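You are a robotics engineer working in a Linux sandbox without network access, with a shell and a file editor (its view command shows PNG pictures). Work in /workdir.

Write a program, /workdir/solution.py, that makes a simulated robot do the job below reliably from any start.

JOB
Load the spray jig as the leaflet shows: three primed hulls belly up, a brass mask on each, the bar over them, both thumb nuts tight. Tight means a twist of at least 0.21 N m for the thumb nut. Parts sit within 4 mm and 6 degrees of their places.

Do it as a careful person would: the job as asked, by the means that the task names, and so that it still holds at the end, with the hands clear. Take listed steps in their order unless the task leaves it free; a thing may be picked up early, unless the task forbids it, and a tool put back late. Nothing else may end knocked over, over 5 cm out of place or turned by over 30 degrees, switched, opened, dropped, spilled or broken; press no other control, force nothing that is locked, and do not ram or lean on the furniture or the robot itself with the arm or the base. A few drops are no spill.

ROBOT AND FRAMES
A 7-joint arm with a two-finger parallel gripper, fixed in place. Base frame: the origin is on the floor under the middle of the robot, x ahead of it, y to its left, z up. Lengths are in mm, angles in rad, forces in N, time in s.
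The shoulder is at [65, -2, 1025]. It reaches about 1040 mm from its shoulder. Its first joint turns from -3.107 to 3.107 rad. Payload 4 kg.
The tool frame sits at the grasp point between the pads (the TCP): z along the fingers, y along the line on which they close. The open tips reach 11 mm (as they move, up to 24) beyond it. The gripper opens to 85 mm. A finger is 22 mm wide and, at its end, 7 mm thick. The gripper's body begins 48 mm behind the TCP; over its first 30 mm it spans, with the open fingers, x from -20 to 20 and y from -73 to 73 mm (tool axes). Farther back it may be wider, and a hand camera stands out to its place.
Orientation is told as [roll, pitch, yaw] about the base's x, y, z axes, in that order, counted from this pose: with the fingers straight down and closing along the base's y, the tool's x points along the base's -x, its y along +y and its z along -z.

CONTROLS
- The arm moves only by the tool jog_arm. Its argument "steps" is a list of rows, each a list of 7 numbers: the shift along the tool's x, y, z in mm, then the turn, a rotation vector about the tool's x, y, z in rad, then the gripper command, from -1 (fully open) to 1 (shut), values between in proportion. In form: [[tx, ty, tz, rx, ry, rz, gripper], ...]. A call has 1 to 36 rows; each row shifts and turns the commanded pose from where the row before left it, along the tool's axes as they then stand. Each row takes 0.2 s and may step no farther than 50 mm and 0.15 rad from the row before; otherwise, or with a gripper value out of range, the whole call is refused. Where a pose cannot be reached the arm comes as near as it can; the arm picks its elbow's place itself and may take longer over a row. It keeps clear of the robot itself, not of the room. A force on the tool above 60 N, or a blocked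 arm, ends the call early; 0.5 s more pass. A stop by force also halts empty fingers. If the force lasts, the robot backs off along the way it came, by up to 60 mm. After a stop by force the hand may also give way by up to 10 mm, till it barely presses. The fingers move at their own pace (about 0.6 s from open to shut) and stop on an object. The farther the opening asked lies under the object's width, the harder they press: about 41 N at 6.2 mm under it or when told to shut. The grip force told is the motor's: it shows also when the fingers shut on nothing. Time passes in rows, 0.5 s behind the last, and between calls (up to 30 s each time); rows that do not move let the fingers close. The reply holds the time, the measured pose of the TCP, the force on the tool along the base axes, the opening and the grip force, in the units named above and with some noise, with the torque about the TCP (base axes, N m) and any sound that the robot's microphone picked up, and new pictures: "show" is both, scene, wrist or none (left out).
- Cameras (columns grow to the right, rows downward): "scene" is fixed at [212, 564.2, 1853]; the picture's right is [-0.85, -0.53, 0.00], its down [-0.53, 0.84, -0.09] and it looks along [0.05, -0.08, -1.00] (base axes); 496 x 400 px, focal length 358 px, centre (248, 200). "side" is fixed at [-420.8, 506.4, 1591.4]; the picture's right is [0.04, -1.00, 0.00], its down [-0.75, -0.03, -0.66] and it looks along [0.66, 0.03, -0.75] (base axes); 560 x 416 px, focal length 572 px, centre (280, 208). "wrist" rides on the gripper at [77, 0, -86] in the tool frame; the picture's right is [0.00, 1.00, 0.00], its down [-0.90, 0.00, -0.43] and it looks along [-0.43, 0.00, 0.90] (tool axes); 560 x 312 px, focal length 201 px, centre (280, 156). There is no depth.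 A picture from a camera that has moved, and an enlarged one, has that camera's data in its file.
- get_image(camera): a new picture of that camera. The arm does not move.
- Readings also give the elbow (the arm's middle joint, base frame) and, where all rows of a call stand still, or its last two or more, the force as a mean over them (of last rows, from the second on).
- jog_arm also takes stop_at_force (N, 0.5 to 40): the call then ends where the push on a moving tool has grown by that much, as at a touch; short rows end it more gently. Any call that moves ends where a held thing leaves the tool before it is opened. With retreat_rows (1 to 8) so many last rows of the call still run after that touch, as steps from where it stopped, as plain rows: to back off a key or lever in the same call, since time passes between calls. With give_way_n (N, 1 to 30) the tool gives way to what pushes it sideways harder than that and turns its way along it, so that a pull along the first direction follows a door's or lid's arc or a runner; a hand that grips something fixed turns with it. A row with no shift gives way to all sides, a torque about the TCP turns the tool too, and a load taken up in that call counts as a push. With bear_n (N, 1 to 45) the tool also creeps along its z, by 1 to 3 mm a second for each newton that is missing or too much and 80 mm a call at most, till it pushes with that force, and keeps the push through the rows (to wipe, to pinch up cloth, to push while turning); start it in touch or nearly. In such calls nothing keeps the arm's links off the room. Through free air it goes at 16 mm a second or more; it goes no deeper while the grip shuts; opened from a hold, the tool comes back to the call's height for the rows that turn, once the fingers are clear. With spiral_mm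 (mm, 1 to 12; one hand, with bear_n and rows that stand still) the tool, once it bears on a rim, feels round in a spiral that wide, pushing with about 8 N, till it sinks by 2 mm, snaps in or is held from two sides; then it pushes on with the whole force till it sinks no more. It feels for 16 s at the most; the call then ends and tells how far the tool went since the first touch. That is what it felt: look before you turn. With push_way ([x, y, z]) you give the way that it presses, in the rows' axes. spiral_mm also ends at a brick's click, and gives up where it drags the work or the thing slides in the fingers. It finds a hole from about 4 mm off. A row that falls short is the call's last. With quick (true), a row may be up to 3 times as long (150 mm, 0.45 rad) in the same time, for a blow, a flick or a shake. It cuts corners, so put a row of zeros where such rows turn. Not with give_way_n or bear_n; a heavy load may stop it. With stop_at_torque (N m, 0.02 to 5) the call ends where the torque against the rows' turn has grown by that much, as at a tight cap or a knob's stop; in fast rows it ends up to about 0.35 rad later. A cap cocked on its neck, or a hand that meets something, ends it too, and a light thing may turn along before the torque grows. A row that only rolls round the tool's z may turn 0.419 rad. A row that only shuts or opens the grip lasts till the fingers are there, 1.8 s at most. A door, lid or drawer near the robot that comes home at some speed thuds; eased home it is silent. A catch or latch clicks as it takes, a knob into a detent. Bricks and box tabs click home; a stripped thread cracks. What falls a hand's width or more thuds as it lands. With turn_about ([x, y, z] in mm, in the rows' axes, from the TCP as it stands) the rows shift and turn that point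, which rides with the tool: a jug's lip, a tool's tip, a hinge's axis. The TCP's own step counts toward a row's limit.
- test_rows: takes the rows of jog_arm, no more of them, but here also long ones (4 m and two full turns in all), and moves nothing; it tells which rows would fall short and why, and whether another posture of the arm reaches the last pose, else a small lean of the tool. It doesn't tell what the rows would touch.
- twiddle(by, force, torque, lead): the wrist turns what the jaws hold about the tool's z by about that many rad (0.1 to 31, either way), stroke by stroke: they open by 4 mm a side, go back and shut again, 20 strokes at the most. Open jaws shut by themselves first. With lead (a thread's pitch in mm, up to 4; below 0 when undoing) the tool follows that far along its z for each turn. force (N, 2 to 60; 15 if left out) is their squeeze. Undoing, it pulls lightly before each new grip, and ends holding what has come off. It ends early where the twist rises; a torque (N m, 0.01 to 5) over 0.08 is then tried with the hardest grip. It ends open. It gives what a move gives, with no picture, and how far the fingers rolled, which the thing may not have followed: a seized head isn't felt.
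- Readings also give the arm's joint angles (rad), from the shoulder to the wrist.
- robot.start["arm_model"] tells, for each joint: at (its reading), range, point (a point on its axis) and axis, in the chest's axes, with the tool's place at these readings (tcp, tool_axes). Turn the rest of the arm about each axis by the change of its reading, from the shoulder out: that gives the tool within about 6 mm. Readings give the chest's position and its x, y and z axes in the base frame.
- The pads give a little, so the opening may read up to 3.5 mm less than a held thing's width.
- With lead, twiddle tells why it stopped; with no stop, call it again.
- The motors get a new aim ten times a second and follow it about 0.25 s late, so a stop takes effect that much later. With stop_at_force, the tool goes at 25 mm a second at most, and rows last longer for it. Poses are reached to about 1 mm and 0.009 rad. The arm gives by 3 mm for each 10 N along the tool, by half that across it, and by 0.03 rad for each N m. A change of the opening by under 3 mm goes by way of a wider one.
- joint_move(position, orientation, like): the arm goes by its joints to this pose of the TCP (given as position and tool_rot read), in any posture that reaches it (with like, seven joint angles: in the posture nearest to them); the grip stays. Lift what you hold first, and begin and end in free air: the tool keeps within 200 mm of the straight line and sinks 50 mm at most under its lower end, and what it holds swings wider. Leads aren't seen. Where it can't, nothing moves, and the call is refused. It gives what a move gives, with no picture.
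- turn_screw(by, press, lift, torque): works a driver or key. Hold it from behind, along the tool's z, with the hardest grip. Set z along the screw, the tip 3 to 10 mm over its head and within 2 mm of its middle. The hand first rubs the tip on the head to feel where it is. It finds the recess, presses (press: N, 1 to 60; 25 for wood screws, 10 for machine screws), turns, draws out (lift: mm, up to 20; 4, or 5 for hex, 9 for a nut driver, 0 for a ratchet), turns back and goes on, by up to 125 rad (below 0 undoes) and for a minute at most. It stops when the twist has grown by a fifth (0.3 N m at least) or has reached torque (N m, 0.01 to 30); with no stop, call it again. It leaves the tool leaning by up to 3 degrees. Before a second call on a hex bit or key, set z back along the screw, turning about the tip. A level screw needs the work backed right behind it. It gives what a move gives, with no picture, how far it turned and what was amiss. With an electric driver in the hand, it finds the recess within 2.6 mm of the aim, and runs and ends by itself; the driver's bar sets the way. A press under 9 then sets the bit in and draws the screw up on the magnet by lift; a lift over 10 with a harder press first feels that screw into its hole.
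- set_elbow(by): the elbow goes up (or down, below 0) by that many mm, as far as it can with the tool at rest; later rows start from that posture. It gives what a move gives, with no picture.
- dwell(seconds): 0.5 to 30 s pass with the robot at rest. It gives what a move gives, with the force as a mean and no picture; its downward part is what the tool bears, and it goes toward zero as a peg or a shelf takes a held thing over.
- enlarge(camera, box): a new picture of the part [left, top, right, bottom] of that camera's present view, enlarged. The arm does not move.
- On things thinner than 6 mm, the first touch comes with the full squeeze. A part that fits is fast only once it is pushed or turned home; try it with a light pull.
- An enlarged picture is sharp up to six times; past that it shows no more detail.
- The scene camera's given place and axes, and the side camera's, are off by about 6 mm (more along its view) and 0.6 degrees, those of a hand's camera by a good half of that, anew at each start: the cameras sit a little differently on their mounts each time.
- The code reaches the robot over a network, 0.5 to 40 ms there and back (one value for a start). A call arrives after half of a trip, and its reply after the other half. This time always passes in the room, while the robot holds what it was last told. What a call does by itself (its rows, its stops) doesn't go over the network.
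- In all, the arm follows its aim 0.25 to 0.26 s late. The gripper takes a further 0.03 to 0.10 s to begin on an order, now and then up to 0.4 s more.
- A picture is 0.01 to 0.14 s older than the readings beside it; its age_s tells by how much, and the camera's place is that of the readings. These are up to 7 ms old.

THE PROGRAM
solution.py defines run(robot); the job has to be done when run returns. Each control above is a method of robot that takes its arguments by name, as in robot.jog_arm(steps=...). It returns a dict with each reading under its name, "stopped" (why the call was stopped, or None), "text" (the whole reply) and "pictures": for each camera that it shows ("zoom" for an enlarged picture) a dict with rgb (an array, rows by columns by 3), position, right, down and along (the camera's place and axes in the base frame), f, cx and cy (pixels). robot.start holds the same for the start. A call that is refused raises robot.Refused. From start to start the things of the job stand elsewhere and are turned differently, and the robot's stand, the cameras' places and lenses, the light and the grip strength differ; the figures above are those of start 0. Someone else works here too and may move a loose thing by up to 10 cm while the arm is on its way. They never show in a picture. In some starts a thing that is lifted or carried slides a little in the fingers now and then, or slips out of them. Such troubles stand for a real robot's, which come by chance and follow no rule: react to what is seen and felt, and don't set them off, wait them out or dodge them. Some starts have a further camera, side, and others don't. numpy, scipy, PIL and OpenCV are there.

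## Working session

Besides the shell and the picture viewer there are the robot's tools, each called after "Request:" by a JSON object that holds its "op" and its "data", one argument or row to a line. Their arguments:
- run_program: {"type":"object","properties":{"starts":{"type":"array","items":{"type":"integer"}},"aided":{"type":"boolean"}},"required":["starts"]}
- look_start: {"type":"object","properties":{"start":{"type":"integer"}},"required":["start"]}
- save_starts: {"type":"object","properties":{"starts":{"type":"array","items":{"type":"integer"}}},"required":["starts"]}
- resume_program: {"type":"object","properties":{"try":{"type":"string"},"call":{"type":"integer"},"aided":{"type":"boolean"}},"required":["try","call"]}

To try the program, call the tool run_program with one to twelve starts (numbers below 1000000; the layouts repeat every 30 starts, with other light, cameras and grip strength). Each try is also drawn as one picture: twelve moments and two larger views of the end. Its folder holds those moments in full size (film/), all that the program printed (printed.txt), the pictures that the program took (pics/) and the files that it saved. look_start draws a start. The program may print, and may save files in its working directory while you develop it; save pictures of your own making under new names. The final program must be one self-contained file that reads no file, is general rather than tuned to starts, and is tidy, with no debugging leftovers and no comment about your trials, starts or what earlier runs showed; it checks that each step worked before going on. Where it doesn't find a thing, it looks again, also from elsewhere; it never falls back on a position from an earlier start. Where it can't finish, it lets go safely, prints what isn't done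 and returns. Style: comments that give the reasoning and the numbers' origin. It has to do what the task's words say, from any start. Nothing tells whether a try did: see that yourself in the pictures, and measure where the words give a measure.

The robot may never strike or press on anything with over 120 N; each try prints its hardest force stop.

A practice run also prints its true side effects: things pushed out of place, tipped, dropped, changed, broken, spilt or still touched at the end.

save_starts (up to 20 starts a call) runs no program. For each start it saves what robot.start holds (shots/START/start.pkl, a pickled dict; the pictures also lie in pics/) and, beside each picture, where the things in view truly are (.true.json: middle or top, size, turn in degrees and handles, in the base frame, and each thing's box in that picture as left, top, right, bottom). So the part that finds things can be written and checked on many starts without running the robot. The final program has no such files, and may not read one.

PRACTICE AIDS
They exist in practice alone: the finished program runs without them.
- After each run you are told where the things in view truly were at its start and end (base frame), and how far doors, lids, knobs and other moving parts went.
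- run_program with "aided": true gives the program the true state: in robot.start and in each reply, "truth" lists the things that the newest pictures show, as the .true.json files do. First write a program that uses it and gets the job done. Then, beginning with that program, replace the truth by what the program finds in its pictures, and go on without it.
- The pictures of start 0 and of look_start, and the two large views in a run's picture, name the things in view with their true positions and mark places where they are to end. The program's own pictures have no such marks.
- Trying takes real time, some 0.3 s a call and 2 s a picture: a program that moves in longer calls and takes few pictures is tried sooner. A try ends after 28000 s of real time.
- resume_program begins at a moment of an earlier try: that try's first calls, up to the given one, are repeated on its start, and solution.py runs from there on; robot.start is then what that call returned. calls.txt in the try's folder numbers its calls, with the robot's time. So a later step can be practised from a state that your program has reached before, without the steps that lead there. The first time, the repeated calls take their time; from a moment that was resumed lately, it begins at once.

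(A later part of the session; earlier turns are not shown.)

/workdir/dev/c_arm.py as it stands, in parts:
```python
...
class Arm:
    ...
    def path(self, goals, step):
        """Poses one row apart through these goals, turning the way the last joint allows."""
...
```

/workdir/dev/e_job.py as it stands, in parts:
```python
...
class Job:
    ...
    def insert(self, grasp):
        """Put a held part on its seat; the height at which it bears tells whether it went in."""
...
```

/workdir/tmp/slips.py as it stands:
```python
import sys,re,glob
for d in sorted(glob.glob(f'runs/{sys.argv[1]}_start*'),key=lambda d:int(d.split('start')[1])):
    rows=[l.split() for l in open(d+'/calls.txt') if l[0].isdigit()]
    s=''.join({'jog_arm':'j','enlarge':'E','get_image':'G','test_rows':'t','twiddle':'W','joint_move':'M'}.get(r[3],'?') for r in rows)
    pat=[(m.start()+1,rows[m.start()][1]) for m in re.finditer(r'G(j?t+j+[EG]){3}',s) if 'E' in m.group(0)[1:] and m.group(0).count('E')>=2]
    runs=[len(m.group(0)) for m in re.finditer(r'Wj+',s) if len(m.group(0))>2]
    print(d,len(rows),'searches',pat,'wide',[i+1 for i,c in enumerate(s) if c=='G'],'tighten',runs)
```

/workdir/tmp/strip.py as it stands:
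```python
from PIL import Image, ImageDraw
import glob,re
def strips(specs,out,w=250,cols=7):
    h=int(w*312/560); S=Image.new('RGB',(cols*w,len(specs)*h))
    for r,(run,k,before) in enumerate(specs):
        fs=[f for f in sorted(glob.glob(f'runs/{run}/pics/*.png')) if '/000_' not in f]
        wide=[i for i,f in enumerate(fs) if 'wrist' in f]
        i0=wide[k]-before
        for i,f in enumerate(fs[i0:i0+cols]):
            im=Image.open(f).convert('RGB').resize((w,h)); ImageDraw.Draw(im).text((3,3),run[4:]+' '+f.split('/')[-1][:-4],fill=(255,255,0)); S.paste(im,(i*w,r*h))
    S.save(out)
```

Request:
{"op": "run_program", "data": {
  "starts": [115,116,117,118,119,120,133,139,144,125,130,141]
}}

```text
start 115: the program ran to its end; ended at 853 s after 338 calls; force stops 0; side effects: none; picture: runs/042_start115/film.png
truly, at the start (base frame, mm): primed hull middle [75.0, 604.0, 749.0], turned 93.0 degrees; brass belly mask middle [474.0, 232.0, 761.0], turned 107.0 degrees; primed hull middle [120.0, 682.0, 749.0], turned -46.0 degrees; brass belly mask middle [501.0, 310.0, 761.0], turned -50.0 degrees; primed hull middle [200.0, 795.0, 749.0], turned -124.0 degrees; brass belly mask middle [652.0, 367.0, 761.0], turned 81.0 degrees; clamp bar middle [281.0, 349.0, 745.0], turned 133.0 degrees; thumb nut middle [189.0, 697.0, 749.0], turned -132.0 degrees; thumb nut middle [422.0, 183.0, 749.0], turned -20.0 degrees; spray jig leaflet middle [471.0, 644.0, 873.0], turned -43.0 degrees
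truly, at the end (base frame, mm): primed hull middle [365.0, 455.0, 761.0], turned 46.0 degrees; brass belly mask middle [318.0, 502.0, 774.0], turned -135.0 degrees; primed hull middle [319.0, 503.0, 761.0], turned 45.0 degrees; brass belly mask middle [272.0, 549.0, 774.0], turned 45.0 degrees; primed hull middle [272.0, 549.0, 761.0], turned 45.0 degrees; brass belly mask middle [365.0, 455.0, 774.0], turned -134.0 degrees; clamp bar middle [319.0, 502.0, 778.0], turned 135.0 degrees; thumb nut middle [236.0, 584.0, 792.0], turned -47.0 degrees; thumb nut middle [400.0, 420.0, 792.0], turned 102.0 degrees; spray jig leaflet middle [471.0, 644.0, 873.0], turned -43.0 degrees
The jig is loaded and both nuts are tight.

start 116: the program ran to its end; ended at 869 s after 341 calls; force stops 0; side effects: none; picture: runs/042_start116/film.png
truly, at the start (base frame, mm): primed hull middle [175.0, 514.0, 749.0], turned -61.0 degrees; brass belly mask middle [512.0, 169.0, 761.0], turned -150.0 degrees; primed hull middle [151.0, 697.0, 749.0], turned 144.0 degrees; brass belly mask middle [573.0, 268.0, 761.0], turned 160.0 degrees; primed hull middle [331.0, 768.0, 749.0], turned -145.0 degrees; brass belly mask middle [721.0, 267.0, 761.0], turned -69.0 degrees; clamp bar middle [329.0, 330.0, 745.0], turned -36.0 degrees; thumb nut middle [229.0, 582.0, 749.0], turned 74.0 degrees; thumb nut middle [540.0, 100.0, 749.0], turned -54.0 degrees; spray jig leaflet middle [545.0, 569.0, 873.0], turned -43.0 degrees
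truly, at the end (base frame, mm): primed hull middle [389.0, 431.0, 761.0], turned 45.0 degrees; brass belly mask middle [389.0, 431.0, 774.0], turned 45.0 degrees; primed hull middle [436.0, 384.0, 761.0], turned 45.0 degrees; brass belly mask middle [342.0, 478.0, 774.0], turned -135.0 degrees; primed hull middle [342.0, 479.0, 761.0], turned 45.0 degrees; brass belly mask middle [436.0, 385.0, 774.0], turned -135.0 degrees; clamp bar middle [389.0, 431.0, 778.0], turned 135.0 degrees; thumb nut middle [307.0, 513.0, 792.0], turned 165.0 degrees; thumb nut middle [471.0, 349.0, 792.0], turned 70.0 degrees; spray jig leaflet middle [545.0, 569.0, 873.0], turned -43.0 degrees
The jig is loaded and both nuts are tight.

start 117: the program ran to its end; ended at 861 s after 345 calls; force stops 0; side effects: none; picture: runs/042_start117/film.png
truly, at the start (base frame, mm): primed hull middle [111.0, 523.0, 749.0], turned 142.0 degrees; brass belly mask middle [489.0, 332.0, 761.0], turned -135.0 degrees; primed hull middle [170.0, 650.0, 749.0], turned 47.0 degrees; brass belly mask middle [523.0, 222.0, 761.0], turned -93.0 degrees; primed hull middle [237.0, 804.0, 749.0], turned -6.0 degrees; brass belly mask middle [609.0, 263.0, 761.0], turned -35.0 degrees; clamp bar middle [274.0, 389.0, 745.0], turned -49.0 degrees; thumb nut middle [241.0, 628.0, 749.0], turned 137.0 degrees; thumb nut middle [422.0, 245.0, 749.0], turned 133.0 degrees
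truly, at the end (base frame, mm): primed hull middle [354.0, 468.0, 761.0], turned 45.0 degrees; brass belly mask middle [307.0, 514.0, 774.0], turned 45.0 degrees; primed hull middle [400.0, 420.0, 761.0], turned 45.0 degrees; brass belly mask middle [354.0, 467.0, 774.0], turned 45.0 degrees; primed hull middle [307.0, 514.0, 761.0], turned 45.0 degrees; brass belly mask middle [400.0, 420.0, 774.0], turned 45.0 degrees; clamp bar middle [354.0, 467.0, 778.0], turned -45.0 degrees; thumb nut middle [272.0, 549.0, 792.0], turned -144.0 degrees; thumb nut middle [436.0, 385.0, 792.0], turned -120.0 degrees; spray jig leaflet middle [492.0, 587.0, 873.0], turned -49.0 degrees
The jig is loaded and both nuts are tight.

start 118: the program ran to its end; ended at 881 s after 350 calls; force stops 0; side effects: none; picture: runs/042_start118/film.png
truly, at the start (base frame, mm): primed hull middle [110.0, 514.0, 749.0], turned -87.0 degrees; brass belly mask middle [656.0, 328.0, 761.0], turned 118.0 degrees; primed hull middle [140.0, 788.0, 749.0], turned 49.0 degrees; brass belly mask middle [449.0, 170.0, 761.0], turned -9.0 degrees; primed hull middle [168.0, 662.0, 749.0], turned 143.0 degrees; brass belly mask middle [570.0, 284.0, 761.0], turned 0.0 degrees; clamp bar middle [291.0, 312.0, 745.0], turned -42.0 degrees; thumb nut middle [237.0, 595.0, 749.0], turned 63.0 degrees; thumb nut middle [498.0, 337.0, 749.0], turned 49.0 degrees
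truly, at the end (base frame, mm): primed hull middle [319.0, 432.0, 761.0], turned 45.0 degrees; brass belly mask middle [364.0, 385.0, 774.0], turned -135.0 degrees; primed hull middle [272.0, 478.0, 761.0], turned 45.0 degrees; brass belly mask middle [271.0, 478.0, 774.0], turned 45.0 degrees; primed hull middle [365.0, 385.0, 761.0], turned 45.0 degrees; brass belly mask middle [318.0, 431.0, 774.0], turned 45.0 degrees; clamp bar middle [318.0, 432.0, 778.0], turned -45.0 degrees; thumb nut middle [236.0, 513.0, 792.0], turned 160.0 degrees; thumb nut middle [400.0, 349.0, 792.0], turned 146.0 degrees; spray jig leaflet middle [469.0, 582.0, 873.0], turned -45.0 degrees
The jig is loaded and both nuts are tight.

start 119: the program ran to its end; ended at 888 s after 352 calls; force stops 0; side effects: none; picture: runs/042_start119/film.png
truly, at the start (base frame, mm): primed hull middle [279.0, 573.0, 749.0], turned -56.0 degrees; brass belly mask middle [619.0, 214.0, 761.0], turned -44.0 degrees; primed hull middle [344.0, 644.0, 749.0], turned 143.0 degrees; brass belly mask middle [680.0, 246.0, 761.0], turned -39.0 degrees; primed hull middle [259.0, 744.0, 749.0], turned -101.0 degrees; brass belly mask middle [748.0, 328.0, 761.0], turned -5.0 degrees; clamp bar middle [454.0, 344.0, 745.0], turned -41.0 degrees; thumb nut middle [464.0, 607.0, 749.0], turned -57.0 degrees; thumb nut middle [561.0, 184.0, 749.0], turned -77.0 degrees
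truly, at the end (base frame, mm): primed hull middle [495.0, 467.0, 761.0], turned 45.0 degrees; brass belly mask middle [448.0, 513.0, 774.0], turned 45.0 degrees; primed hull middle [542.0, 420.0, 761.0], turned 46.0 degrees; brass belly mask middle [495.0, 466.0, 774.0], turned 45.0 degrees; primed hull middle [448.0, 514.0, 761.0], turned 45.0 degrees; brass belly mask middle [542.0, 420.0, 774.0], turned 46.0 degrees; clamp bar middle [495.0, 467.0, 778.0], turned 135.0 degrees; thumb nut middle [413.0, 549.0, 792.0], turned 22.0 degrees; thumb nut middle [577.0, 385.0, 792.0], turned 28.0 degrees; spray jig leaflet middle [646.0, 618.0, 873.0], turned -45.0 degrees
The jig is loaded and both nuts are tight.

start 120: the program ran to its end; ended at 1043 s after 431 calls; force stops 0; side effects: none; picture: runs/042_start120/film.png
truly, at the start (base frame, mm): primed hull middle [38.0, 644.0, 749.0], turned 128.0 degrees; brass belly mask middle [641.0, 409.0, 761.0], turned 154.0 degrees; primed hull middle [105.0, 693.0, 749.0], turned -68.0 degrees; brass belly mask middle [488.0, 363.0, 761.0], turned 66.0 degrees; primed hull middle [178.0, 785.0, 749.0], turned -137.0 degrees; brass belly mask middle [528.0, 251.0, 761.0], turned 27.0 degrees; clamp bar middle [198.0, 450.0, 745.0], turned 137.0 degrees; thumb nut middle [315.0, 620.0, 749.0], turned 25.0 degrees; thumb nut middle [381.0, 307.0, 749.0], turned -48.0 degrees
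truly, at the end (base frame, mm): primed hull middle [365.0, 456.0, 761.0], turned 45.0 degrees; brass belly mask middle [365.0, 456.0, 774.0], turned -135.0 degrees; primed hull middle [319.0, 503.0, 761.0], turned 45.0 degrees; brass belly mask middle [271.0, 549.0, 774.0], turned -135.0 degrees; primed hull middle [271.0, 549.0, 761.0], turned 45.0 degrees; brass belly mask middle [318.0, 503.0, 774.0], turned 45.0 degrees; clamp bar middle [318.0, 502.0, 778.0], turned 135.0 degrees; thumb nut middle [236.0, 584.0, 792.0], turned -29.0 degrees; thumb nut middle [400.0, 420.0, 792.0], turned 58.0 degrees; spray jig leaflet middle [469.0, 653.0, 873.0], turned -45.0 degrees
The jig is loaded and both nuts are tight.

start 133: the program ran to its end; ended at 953 s after 397 calls; force stops 0; side effects: none; picture: runs/042_start133/film.png
truly, at the start (base frame, mm): primed hull middle [109.0, 571.0, 749.0], turned 8.0 degrees; brass belly mask middle [743.0, 180.0, 761.0], turned -164.0 degrees; primed hull middle [281.0, 596.0, 749.0], turned -44.0 degrees; brass belly mask middle [605.0, 150.0, 761.0], turned -11.0 degrees; primed hull middle [353.0, 749.0, 749.0], turned 110.0 degrees; brass belly mask middle [611.0, 262.0, 761.0], turned -36.0 degrees; clamp bar middle [356.0, 296.0, 745.0], turned -64.0 degrees; thumb nut middle [205.0, 451.0, 749.0], turned 119.0 degrees; thumb nut middle [551.0, 242.0, 749.0], turned -176.0 degrees; spray jig leaflet middle [575.0, 547.0, 873.0], turned -45.0 degrees
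truly, at the end (base frame, mm): primed hull middle [425.0, 397.0, 761.0], turned 45.0 degrees; brass belly mask middle [471.0, 349.0, 774.0], turned -135.0 degrees; primed hull middle [471.0, 349.0, 761.0], turned 45.0 degrees; brass belly mask middle [424.0, 396.0, 774.0], turned 45.0 degrees; primed hull middle [377.0, 443.0, 761.0], turned 45.0 degrees; brass belly mask middle [377.0, 442.0, 774.0], turned 45.0 degrees; clamp bar middle [425.0, 396.0, 778.0], turned -45.0 degrees; thumb nut middle [342.0, 478.0, 792.0], turned -139.0 degrees; thumb nut middle [506.0, 314.0, 792.0], turned -72.0 degrees; spray jig leaflet middle [575.0, 547.0, 873.0], turned -45.0 degrees
The jig is loaded and both nuts are tight.

start 139: the program ran to its end; ended at 984 s after 377 calls; force stops 0; side effects: none; picture: runs/042_start139/film.png
truly, at the start (base frame, mm): primed hull middle [119.0, 645.0, 749.0], turned -158.0 degrees; brass belly mask middle [544.0, 415.0, 761.0], turned -60.0 degrees; primed hull middle [237.0, 716.0, 749.0], turned 151.0 degrees; brass belly mask middle [504.0, 265.0, 761.0], turned 72.0 degrees; primed hull middle [294.0, 854.0, 749.0], turned 6.0 degrees; brass belly mask middle [657.0, 375.0, 761.0], turned 62.0 degrees; clamp bar middle [251.0, 499.0, 745.0], turned -51.0 degrees; thumb nut middle [348.0, 338.0, 749.0], turned -170.0 degrees; thumb nut middle [453.0, 356.0, 749.0], turned -15.0 degrees
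truly, at the end (base frame, mm): primed hull middle [400.0, 491.0, 761.0], turned 45.0 degrees; brass belly mask middle [307.0, 584.0, 774.0], turned 46.0 degrees; primed hull middle [354.0, 537.0, 761.0], turned 45.0 degrees; brass belly mask middle [353.0, 537.0, 774.0], turned -135.0 degrees; primed hull middle [307.0, 585.0, 761.0], turned 45.0 degrees; brass belly mask middle [400.0, 491.0, 774.0], turned -135.0 degrees; clamp bar middle [354.0, 537.0, 778.0], turned -45.0 degrees; thumb nut middle [272.0, 619.0, 792.0], turned -57.0 degrees; thumb nut middle [436.0, 455.0, 792.0], turned 98.0 degrees; spray jig leaflet middle [543.0, 654.0, 873.0], turned -46.0 degrees
The jig is loaded and both nuts are tight.

start 144: the program ran to its end; ended at 889 s after 353 calls; force stops 0; side effects: none; picture: runs/042_start144/film.png
truly, at the start (base frame, mm): primed hull middle [237.0, 655.0, 749.0], turned -142.0 degrees; brass belly mask middle [678.0, 271.0, 761.0], turned -134.0 degrees; primed hull middle [289.0, 466.0, 749.0], turned -36.0 degrees; brass belly mask middle [627.0, 113.0, 761.0], turned -25.0 degrees; primed hull middle [410.0, 720.0, 749.0], turned -103.0 degrees; brass belly mask middle [846.0, 365.0, 761.0], turned 15.0 degrees; clamp bar middle [459.0, 265.0, 745.0], turned -43.0 degrees; thumb nut middle [400.0, 563.0, 749.0], turned 127.0 degrees; thumb nut middle [659.0, 179.0, 749.0], turned -172.0 degrees; side slide middle [104.0, 681.0, 750.0], turned -40.0 degrees
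truly, at the end (base frame, mm): primed hull middle [495.0, 396.0, 761.0], turned 45.0 degrees; brass belly mask middle [448.0, 442.0, 774.0], turned 45.0 degrees; primed hull middle [542.0, 349.0, 761.0], turned 45.0 degrees; brass belly mask middle [495.0, 396.0, 774.0], turned -135.0 degrees; primed hull middle [449.0, 442.0, 761.0], turned 45.0 degrees; brass belly mask middle [542.0, 349.0, 774.0], turned -135.0 degrees; clamp bar middle [495.0, 395.0, 778.0], turned -45.0 degrees; thumb nut middle [413.0, 478.0, 792.0], turned -152.0 degrees; thumb nut middle [577.0, 314.0, 792.0], turned -80.0 degrees; spray jig leaflet middle [646.0, 547.0, 873.0], turned -45.0 degrees
The jig is loaded and both nuts are tight.

start 125: the program ran to its end; ended at 886 s after 353 calls; force stops 0; side effects: none; picture: runs/042_start125/film.png
truly, at the start (base frame, mm): primed hull middle [357.0, 795.0, 749.0], turned 41.0 degrees; brass belly mask middle [783.0, 339.0, 761.0], turned -48.0 degrees; primed hull middle [142.0, 557.0, 749.0], turned 33.0 degrees; brass belly mask middle [578.0, 95.0, 761.0], turned 18.0 degrees; primed hull middle [294.0, 577.0, 749.0], turned -140.0 degrees; brass belly mask middle [581.0, 266.0, 761.0], turned -137.0 degrees; clamp bar middle [328.0, 320.0, 745.0], turned -50.0 degrees; thumb nut middle [271.0, 463.0, 749.0], turned -4.0 degrees; thumb nut middle [636.0, 223.0, 749.0], turned 157.0 degrees
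truly, at the end (base frame, mm): primed hull middle [378.0, 444.0, 761.0], turned 45.0 degrees; brass belly mask middle [471.0, 350.0, 774.0], turned -135.0 degrees; primed hull middle [425.0, 396.0, 761.0], turned 45.0 degrees; brass belly mask middle [425.0, 396.0, 774.0], turned 45.0 degrees; primed hull middle [471.0, 350.0, 761.0], turned 45.0 degrees; brass belly mask middle [378.0, 443.0, 774.0], turned 45.0 degrees; clamp bar middle [424.0, 396.0, 778.0], turned -45.0 degrees; thumb nut middle [342.0, 478.0, 792.0], turned 15.0 degrees; thumb nut middle [506.0, 314.0, 792.0], turned -107.0 degrees; spray jig leaflet middle [575.0, 547.0, 873.0], turned -45.0 degrees
The jig is loaded and both nuts are tight.

start 130: the program ran to its end; ended at 813 s after 301 calls; force stops 0; side effects: none; picture: runs/042_start130/film.png
truly, at the start (base frame, mm): primed hull middle [71.0, 638.0, 749.0], turned 82.0 degrees; brass belly mask middle [501.0, 162.0, 761.0], turned -55.0 degrees; primed hull middle [146.0, 507.0, 749.0], turned -30.0 degrees; brass belly mask middle [631.0, 147.0, 761.0], turned -120.0 degrees; primed hull middle [256.0, 762.0, 749.0], turned 62.0 degrees; brass belly mask middle [524.0, 237.0, 761.0], turned 145.0 degrees; clamp bar middle [273.0, 304.0, 745.0], turned -48.0 degrees; thumb nut middle [341.0, 525.0, 749.0], turned -92.0 degrees; thumb nut middle [418.0, 216.0, 749.0], turned -135.0 degrees; spray jig leaflet middle [516.0, 541.0, 873.0], turned -45.0 degrees
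truly, at the end (base frame, mm): primed hull middle [400.0, 349.0, 761.0], turned 45.0 degrees; brass belly mask middle [354.0, 397.0, 774.0], turned 45.0 degrees; primed hull middle [353.0, 396.0, 761.0], turned 45.0 degrees; brass belly mask middle [400.0, 350.0, 774.0], turned 45.0 degrees; primed hull middle [307.0, 443.0, 761.0], turned 45.0 degrees; brass belly mask middle [307.0, 443.0, 774.0], turned -135.0 degrees; clamp bar middle [354.0, 396.0, 778.0], turned -45.0 degrees; thumb nut middle [272.0, 478.0, 792.0], turned -6.0 degrees; thumb nut middle [436.0, 314.0, 792.0], turned -31.0 degrees; spray jig leaflet middle [516.0, 541.0, 873.0], turned -45.0 degrees
The jig is loaded and both nuts are tight.

start 141: the program ran to its end; ended at 876 s after 343 calls; force stops 0; side effects: none; picture: runs/042_start141/film.png
truly, at the start (base frame, mm): primed hull middle [227.0, 584.0, 749.0], turned 146.0 degrees; brass belly mask middle [564.0, 229.0, 761.0], turned -25.0 degrees; primed hull middle [161.0, 737.0, 749.0], turned -84.0 degrees; brass belly mask middle [626.0, 137.0, 761.0], turned -119.0 degrees; primed hull middle [302.0, 686.0, 749.0], turned 147.0 degrees; brass belly mask middle [615.0, 326.0, 761.0], turned 150.0 degrees; clamp bar middle [366.0, 350.0, 745.0], turned 126.0 degrees; thumb nut middle [128.0, 616.0, 749.0], turned 10.0 degrees; thumb nut middle [547.0, 146.0, 749.0], turned -44.0 degrees
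truly, at the end (base frame, mm): primed hull middle [471.0, 420.0, 761.0], turned 45.0 degrees; brass belly mask middle [424.0, 467.0, 774.0], turned 46.0 degrees; primed hull middle [378.0, 514.0, 761.0], turned 45.0 degrees; brass belly mask middle [471.0, 420.0, 774.0], turned -135.0 degrees; primed hull middle [425.0, 467.0, 761.0], turned 46.0 degrees; brass belly mask middle [377.0, 514.0, 774.0], turned -135.0 degrees; clamp bar middle [424.0, 467.0, 778.0], turned 135.0 degrees; thumb nut middle [342.0, 549.0, 792.0], turned 72.0 degrees; thumb nut middle [506.0, 385.0, 792.0], turned 62.0 degrees; spray jig leaflet middle [575.0, 618.0, 873.0], turned -45.0 degrees
The jig is loaded and both nuts are tight.
```

```bash
cd /workdir && cmp solution.py runs/042_start141/solution.py && echo same && cp solution.py tmp/final_042.py && python3 tmp/slips.py 042; grep -n "open(\|truth\|pickle\|print(" solution.py
```

```text
same
runs/042_start115 338 searches [] wide [3, 20, 24, 185, 218, 223] tighten [21, 28]
runs/042_start116 341 searches [(20, '40.7')] wide [3, 20, 24, 163, 222, 227] tighten [19, 28]
runs/042_start117 345 searches [] wide [4, 21, 25, 92, 134, 217, 222] tighten [20, 36]
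runs/042_start118 350 searches [(20, '41.3')] wide [3, 20, 24, 42, 237, 242] tighten [26, 15]
runs/042_start119 352 searches [(20, '41.0')] wide [3, 20, 24, 214, 219] tighten [12, 37]
runs/042_start120 431 searches [(20, '41.0'), (207, '372.4')] wide [3, 20, 24, 65, 207, 308, 313] tighten [29, 21]
runs/042_start125 353 searches [] wide [4, 21, 25, 29, 33, 37, 237, 242] tighten [23, 21]
runs/042_start130 301 searches [(20, '41.4')] wide [3, 20, 24, 190, 195] tighten [19, 20]
runs/042_start133 397 searches [(20, '41.0'), (204, '353.3'), (332, '702.0')] wide [3, 20, 24, 93, 204, 250, 255, 332] tighten [20, 25]
runs/042_start139 377 searches [(133, '255.5')] wide [4, 21, 25, 133, 137, 155, 270, 275] tighten [19, 16]
runs/042_start141 343 searches [] wide [4, 21, 25, 29, 33, 37, 50, 229, 234] tighten [16, 26]
runs/042_start144 353 searches [] wide [3, 20, 24, 28, 32, 36, 241, 246] tighten [20, 17]
1680:        print("The jig is loaded and both nuts are tight.")
1683:        print(f"Not done: {reason}. Still to fit: {dict(left)}.")
1687:        print(f"The hand could not withdraw: {reason}.")
```

View /workdir/runs/042_start120/film.png

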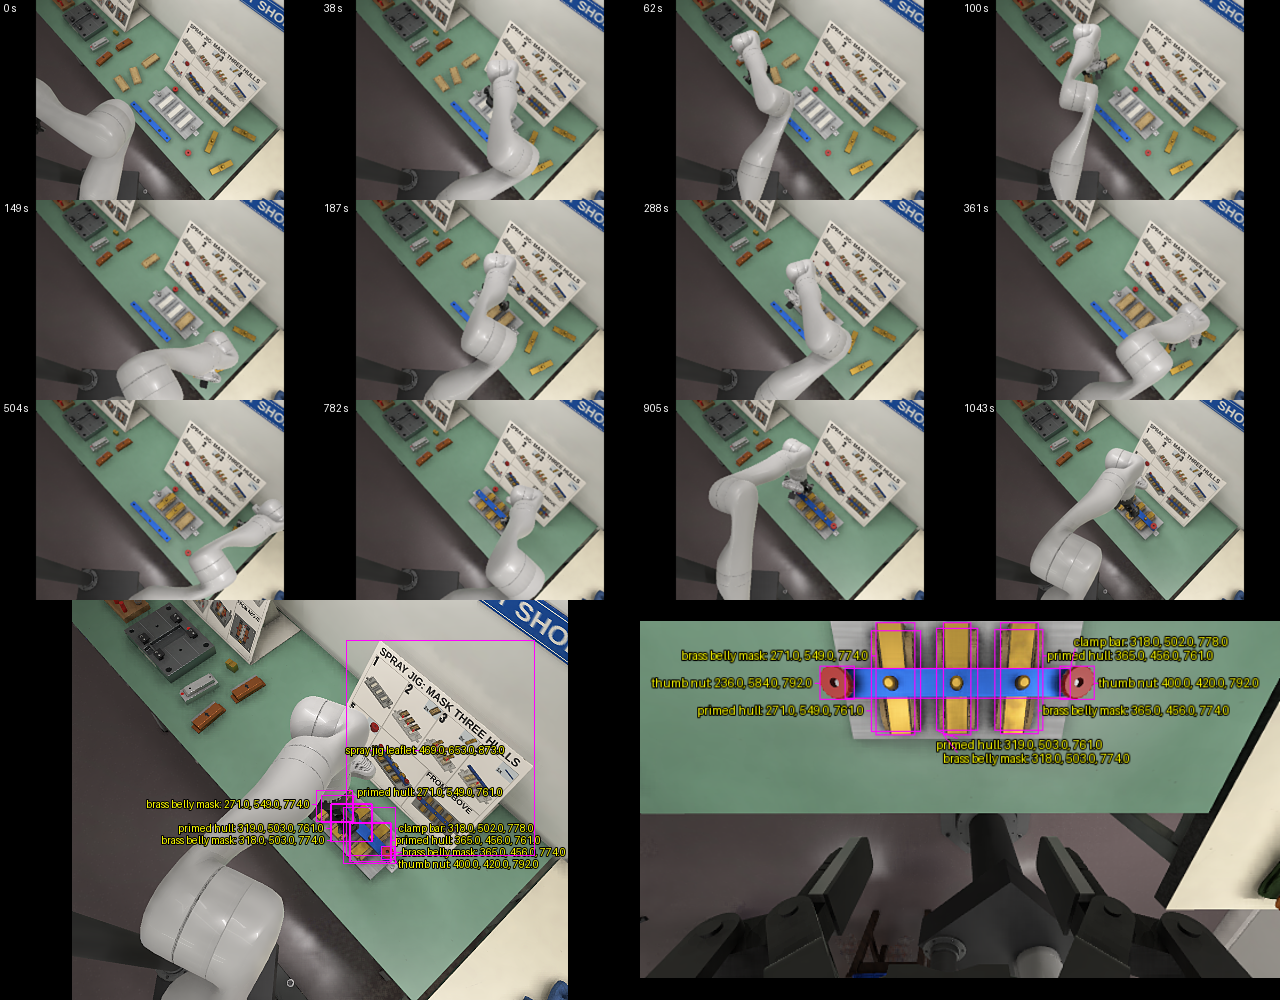

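```bash
cd /workdir && python3 -c "
import sys; sys.path.insert(0,'tmp')
from strip import strips
R='042_start'
strips([(R+'115',3,2),(R+'116',3,2),(R+'117',3,2),(R+'117',4,2),(R+'118',3,2),(R+'120',3,2),(R+'120',4,2),(R+'133',3,2),(R+'133',4,2),(R+'133',7,2),(R+'139',5,2),(R+'141',6,2)],'tmp/a.png',w=210,cols=6)"
```

```text
(no output)
```

View /workdir/tmp/a.png

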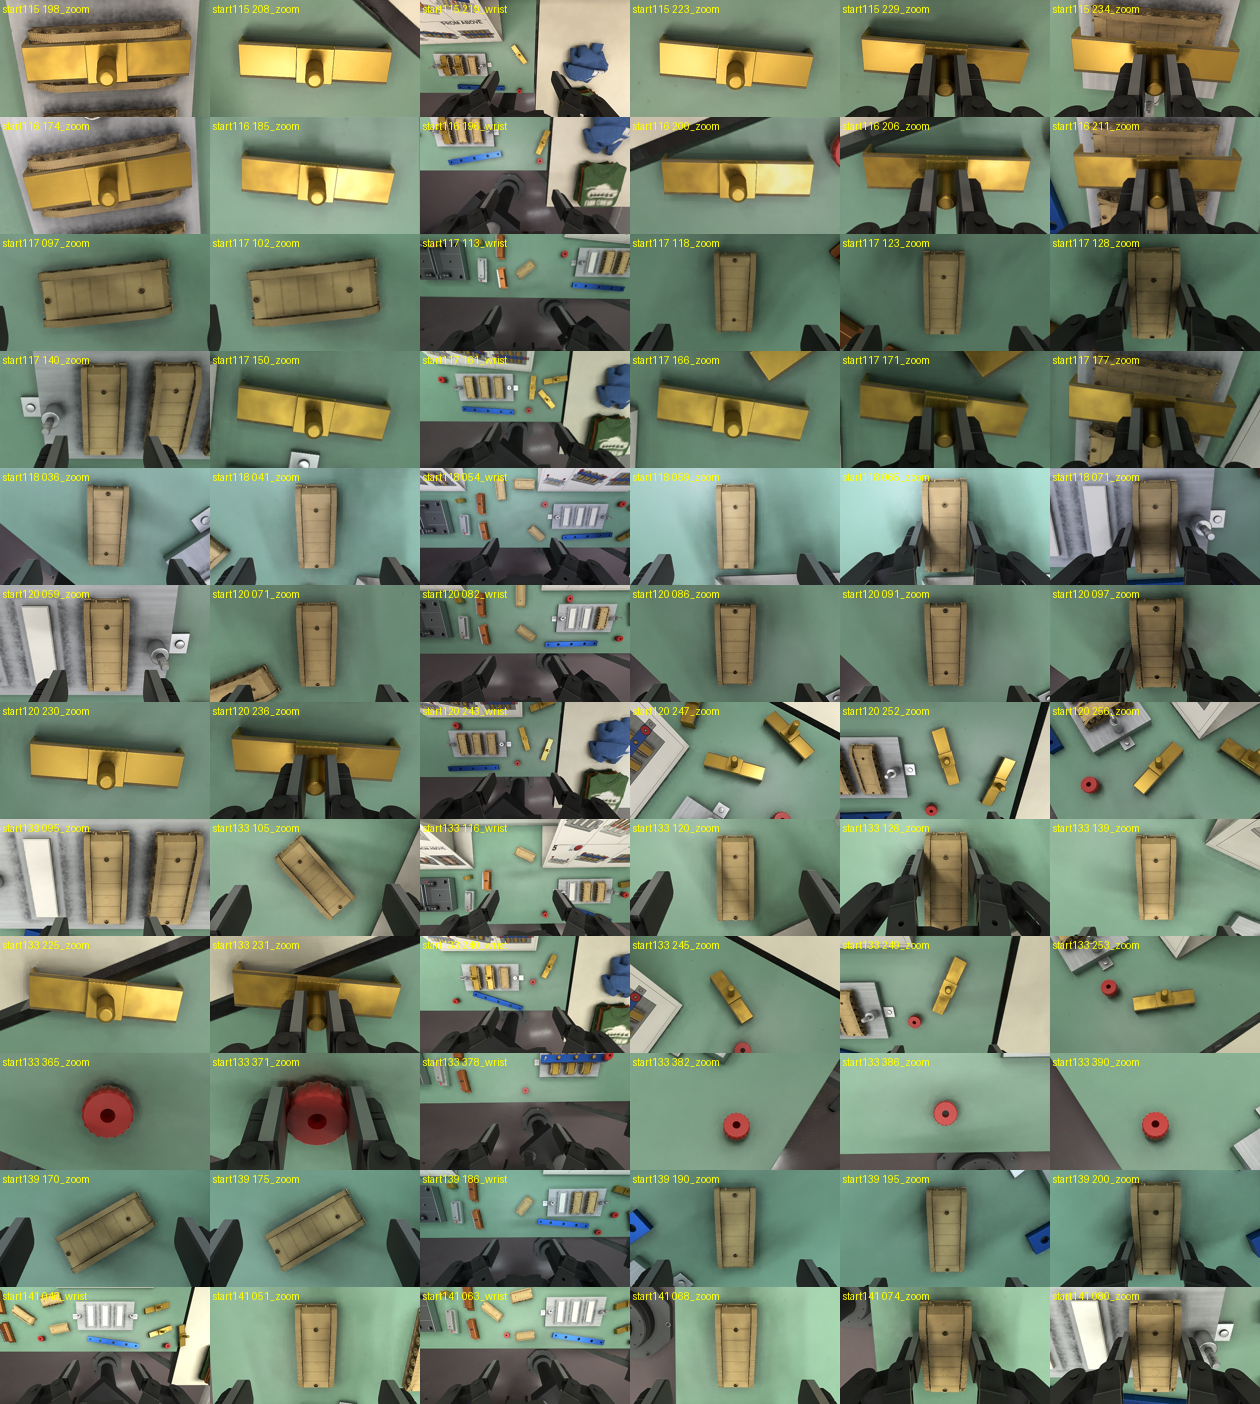

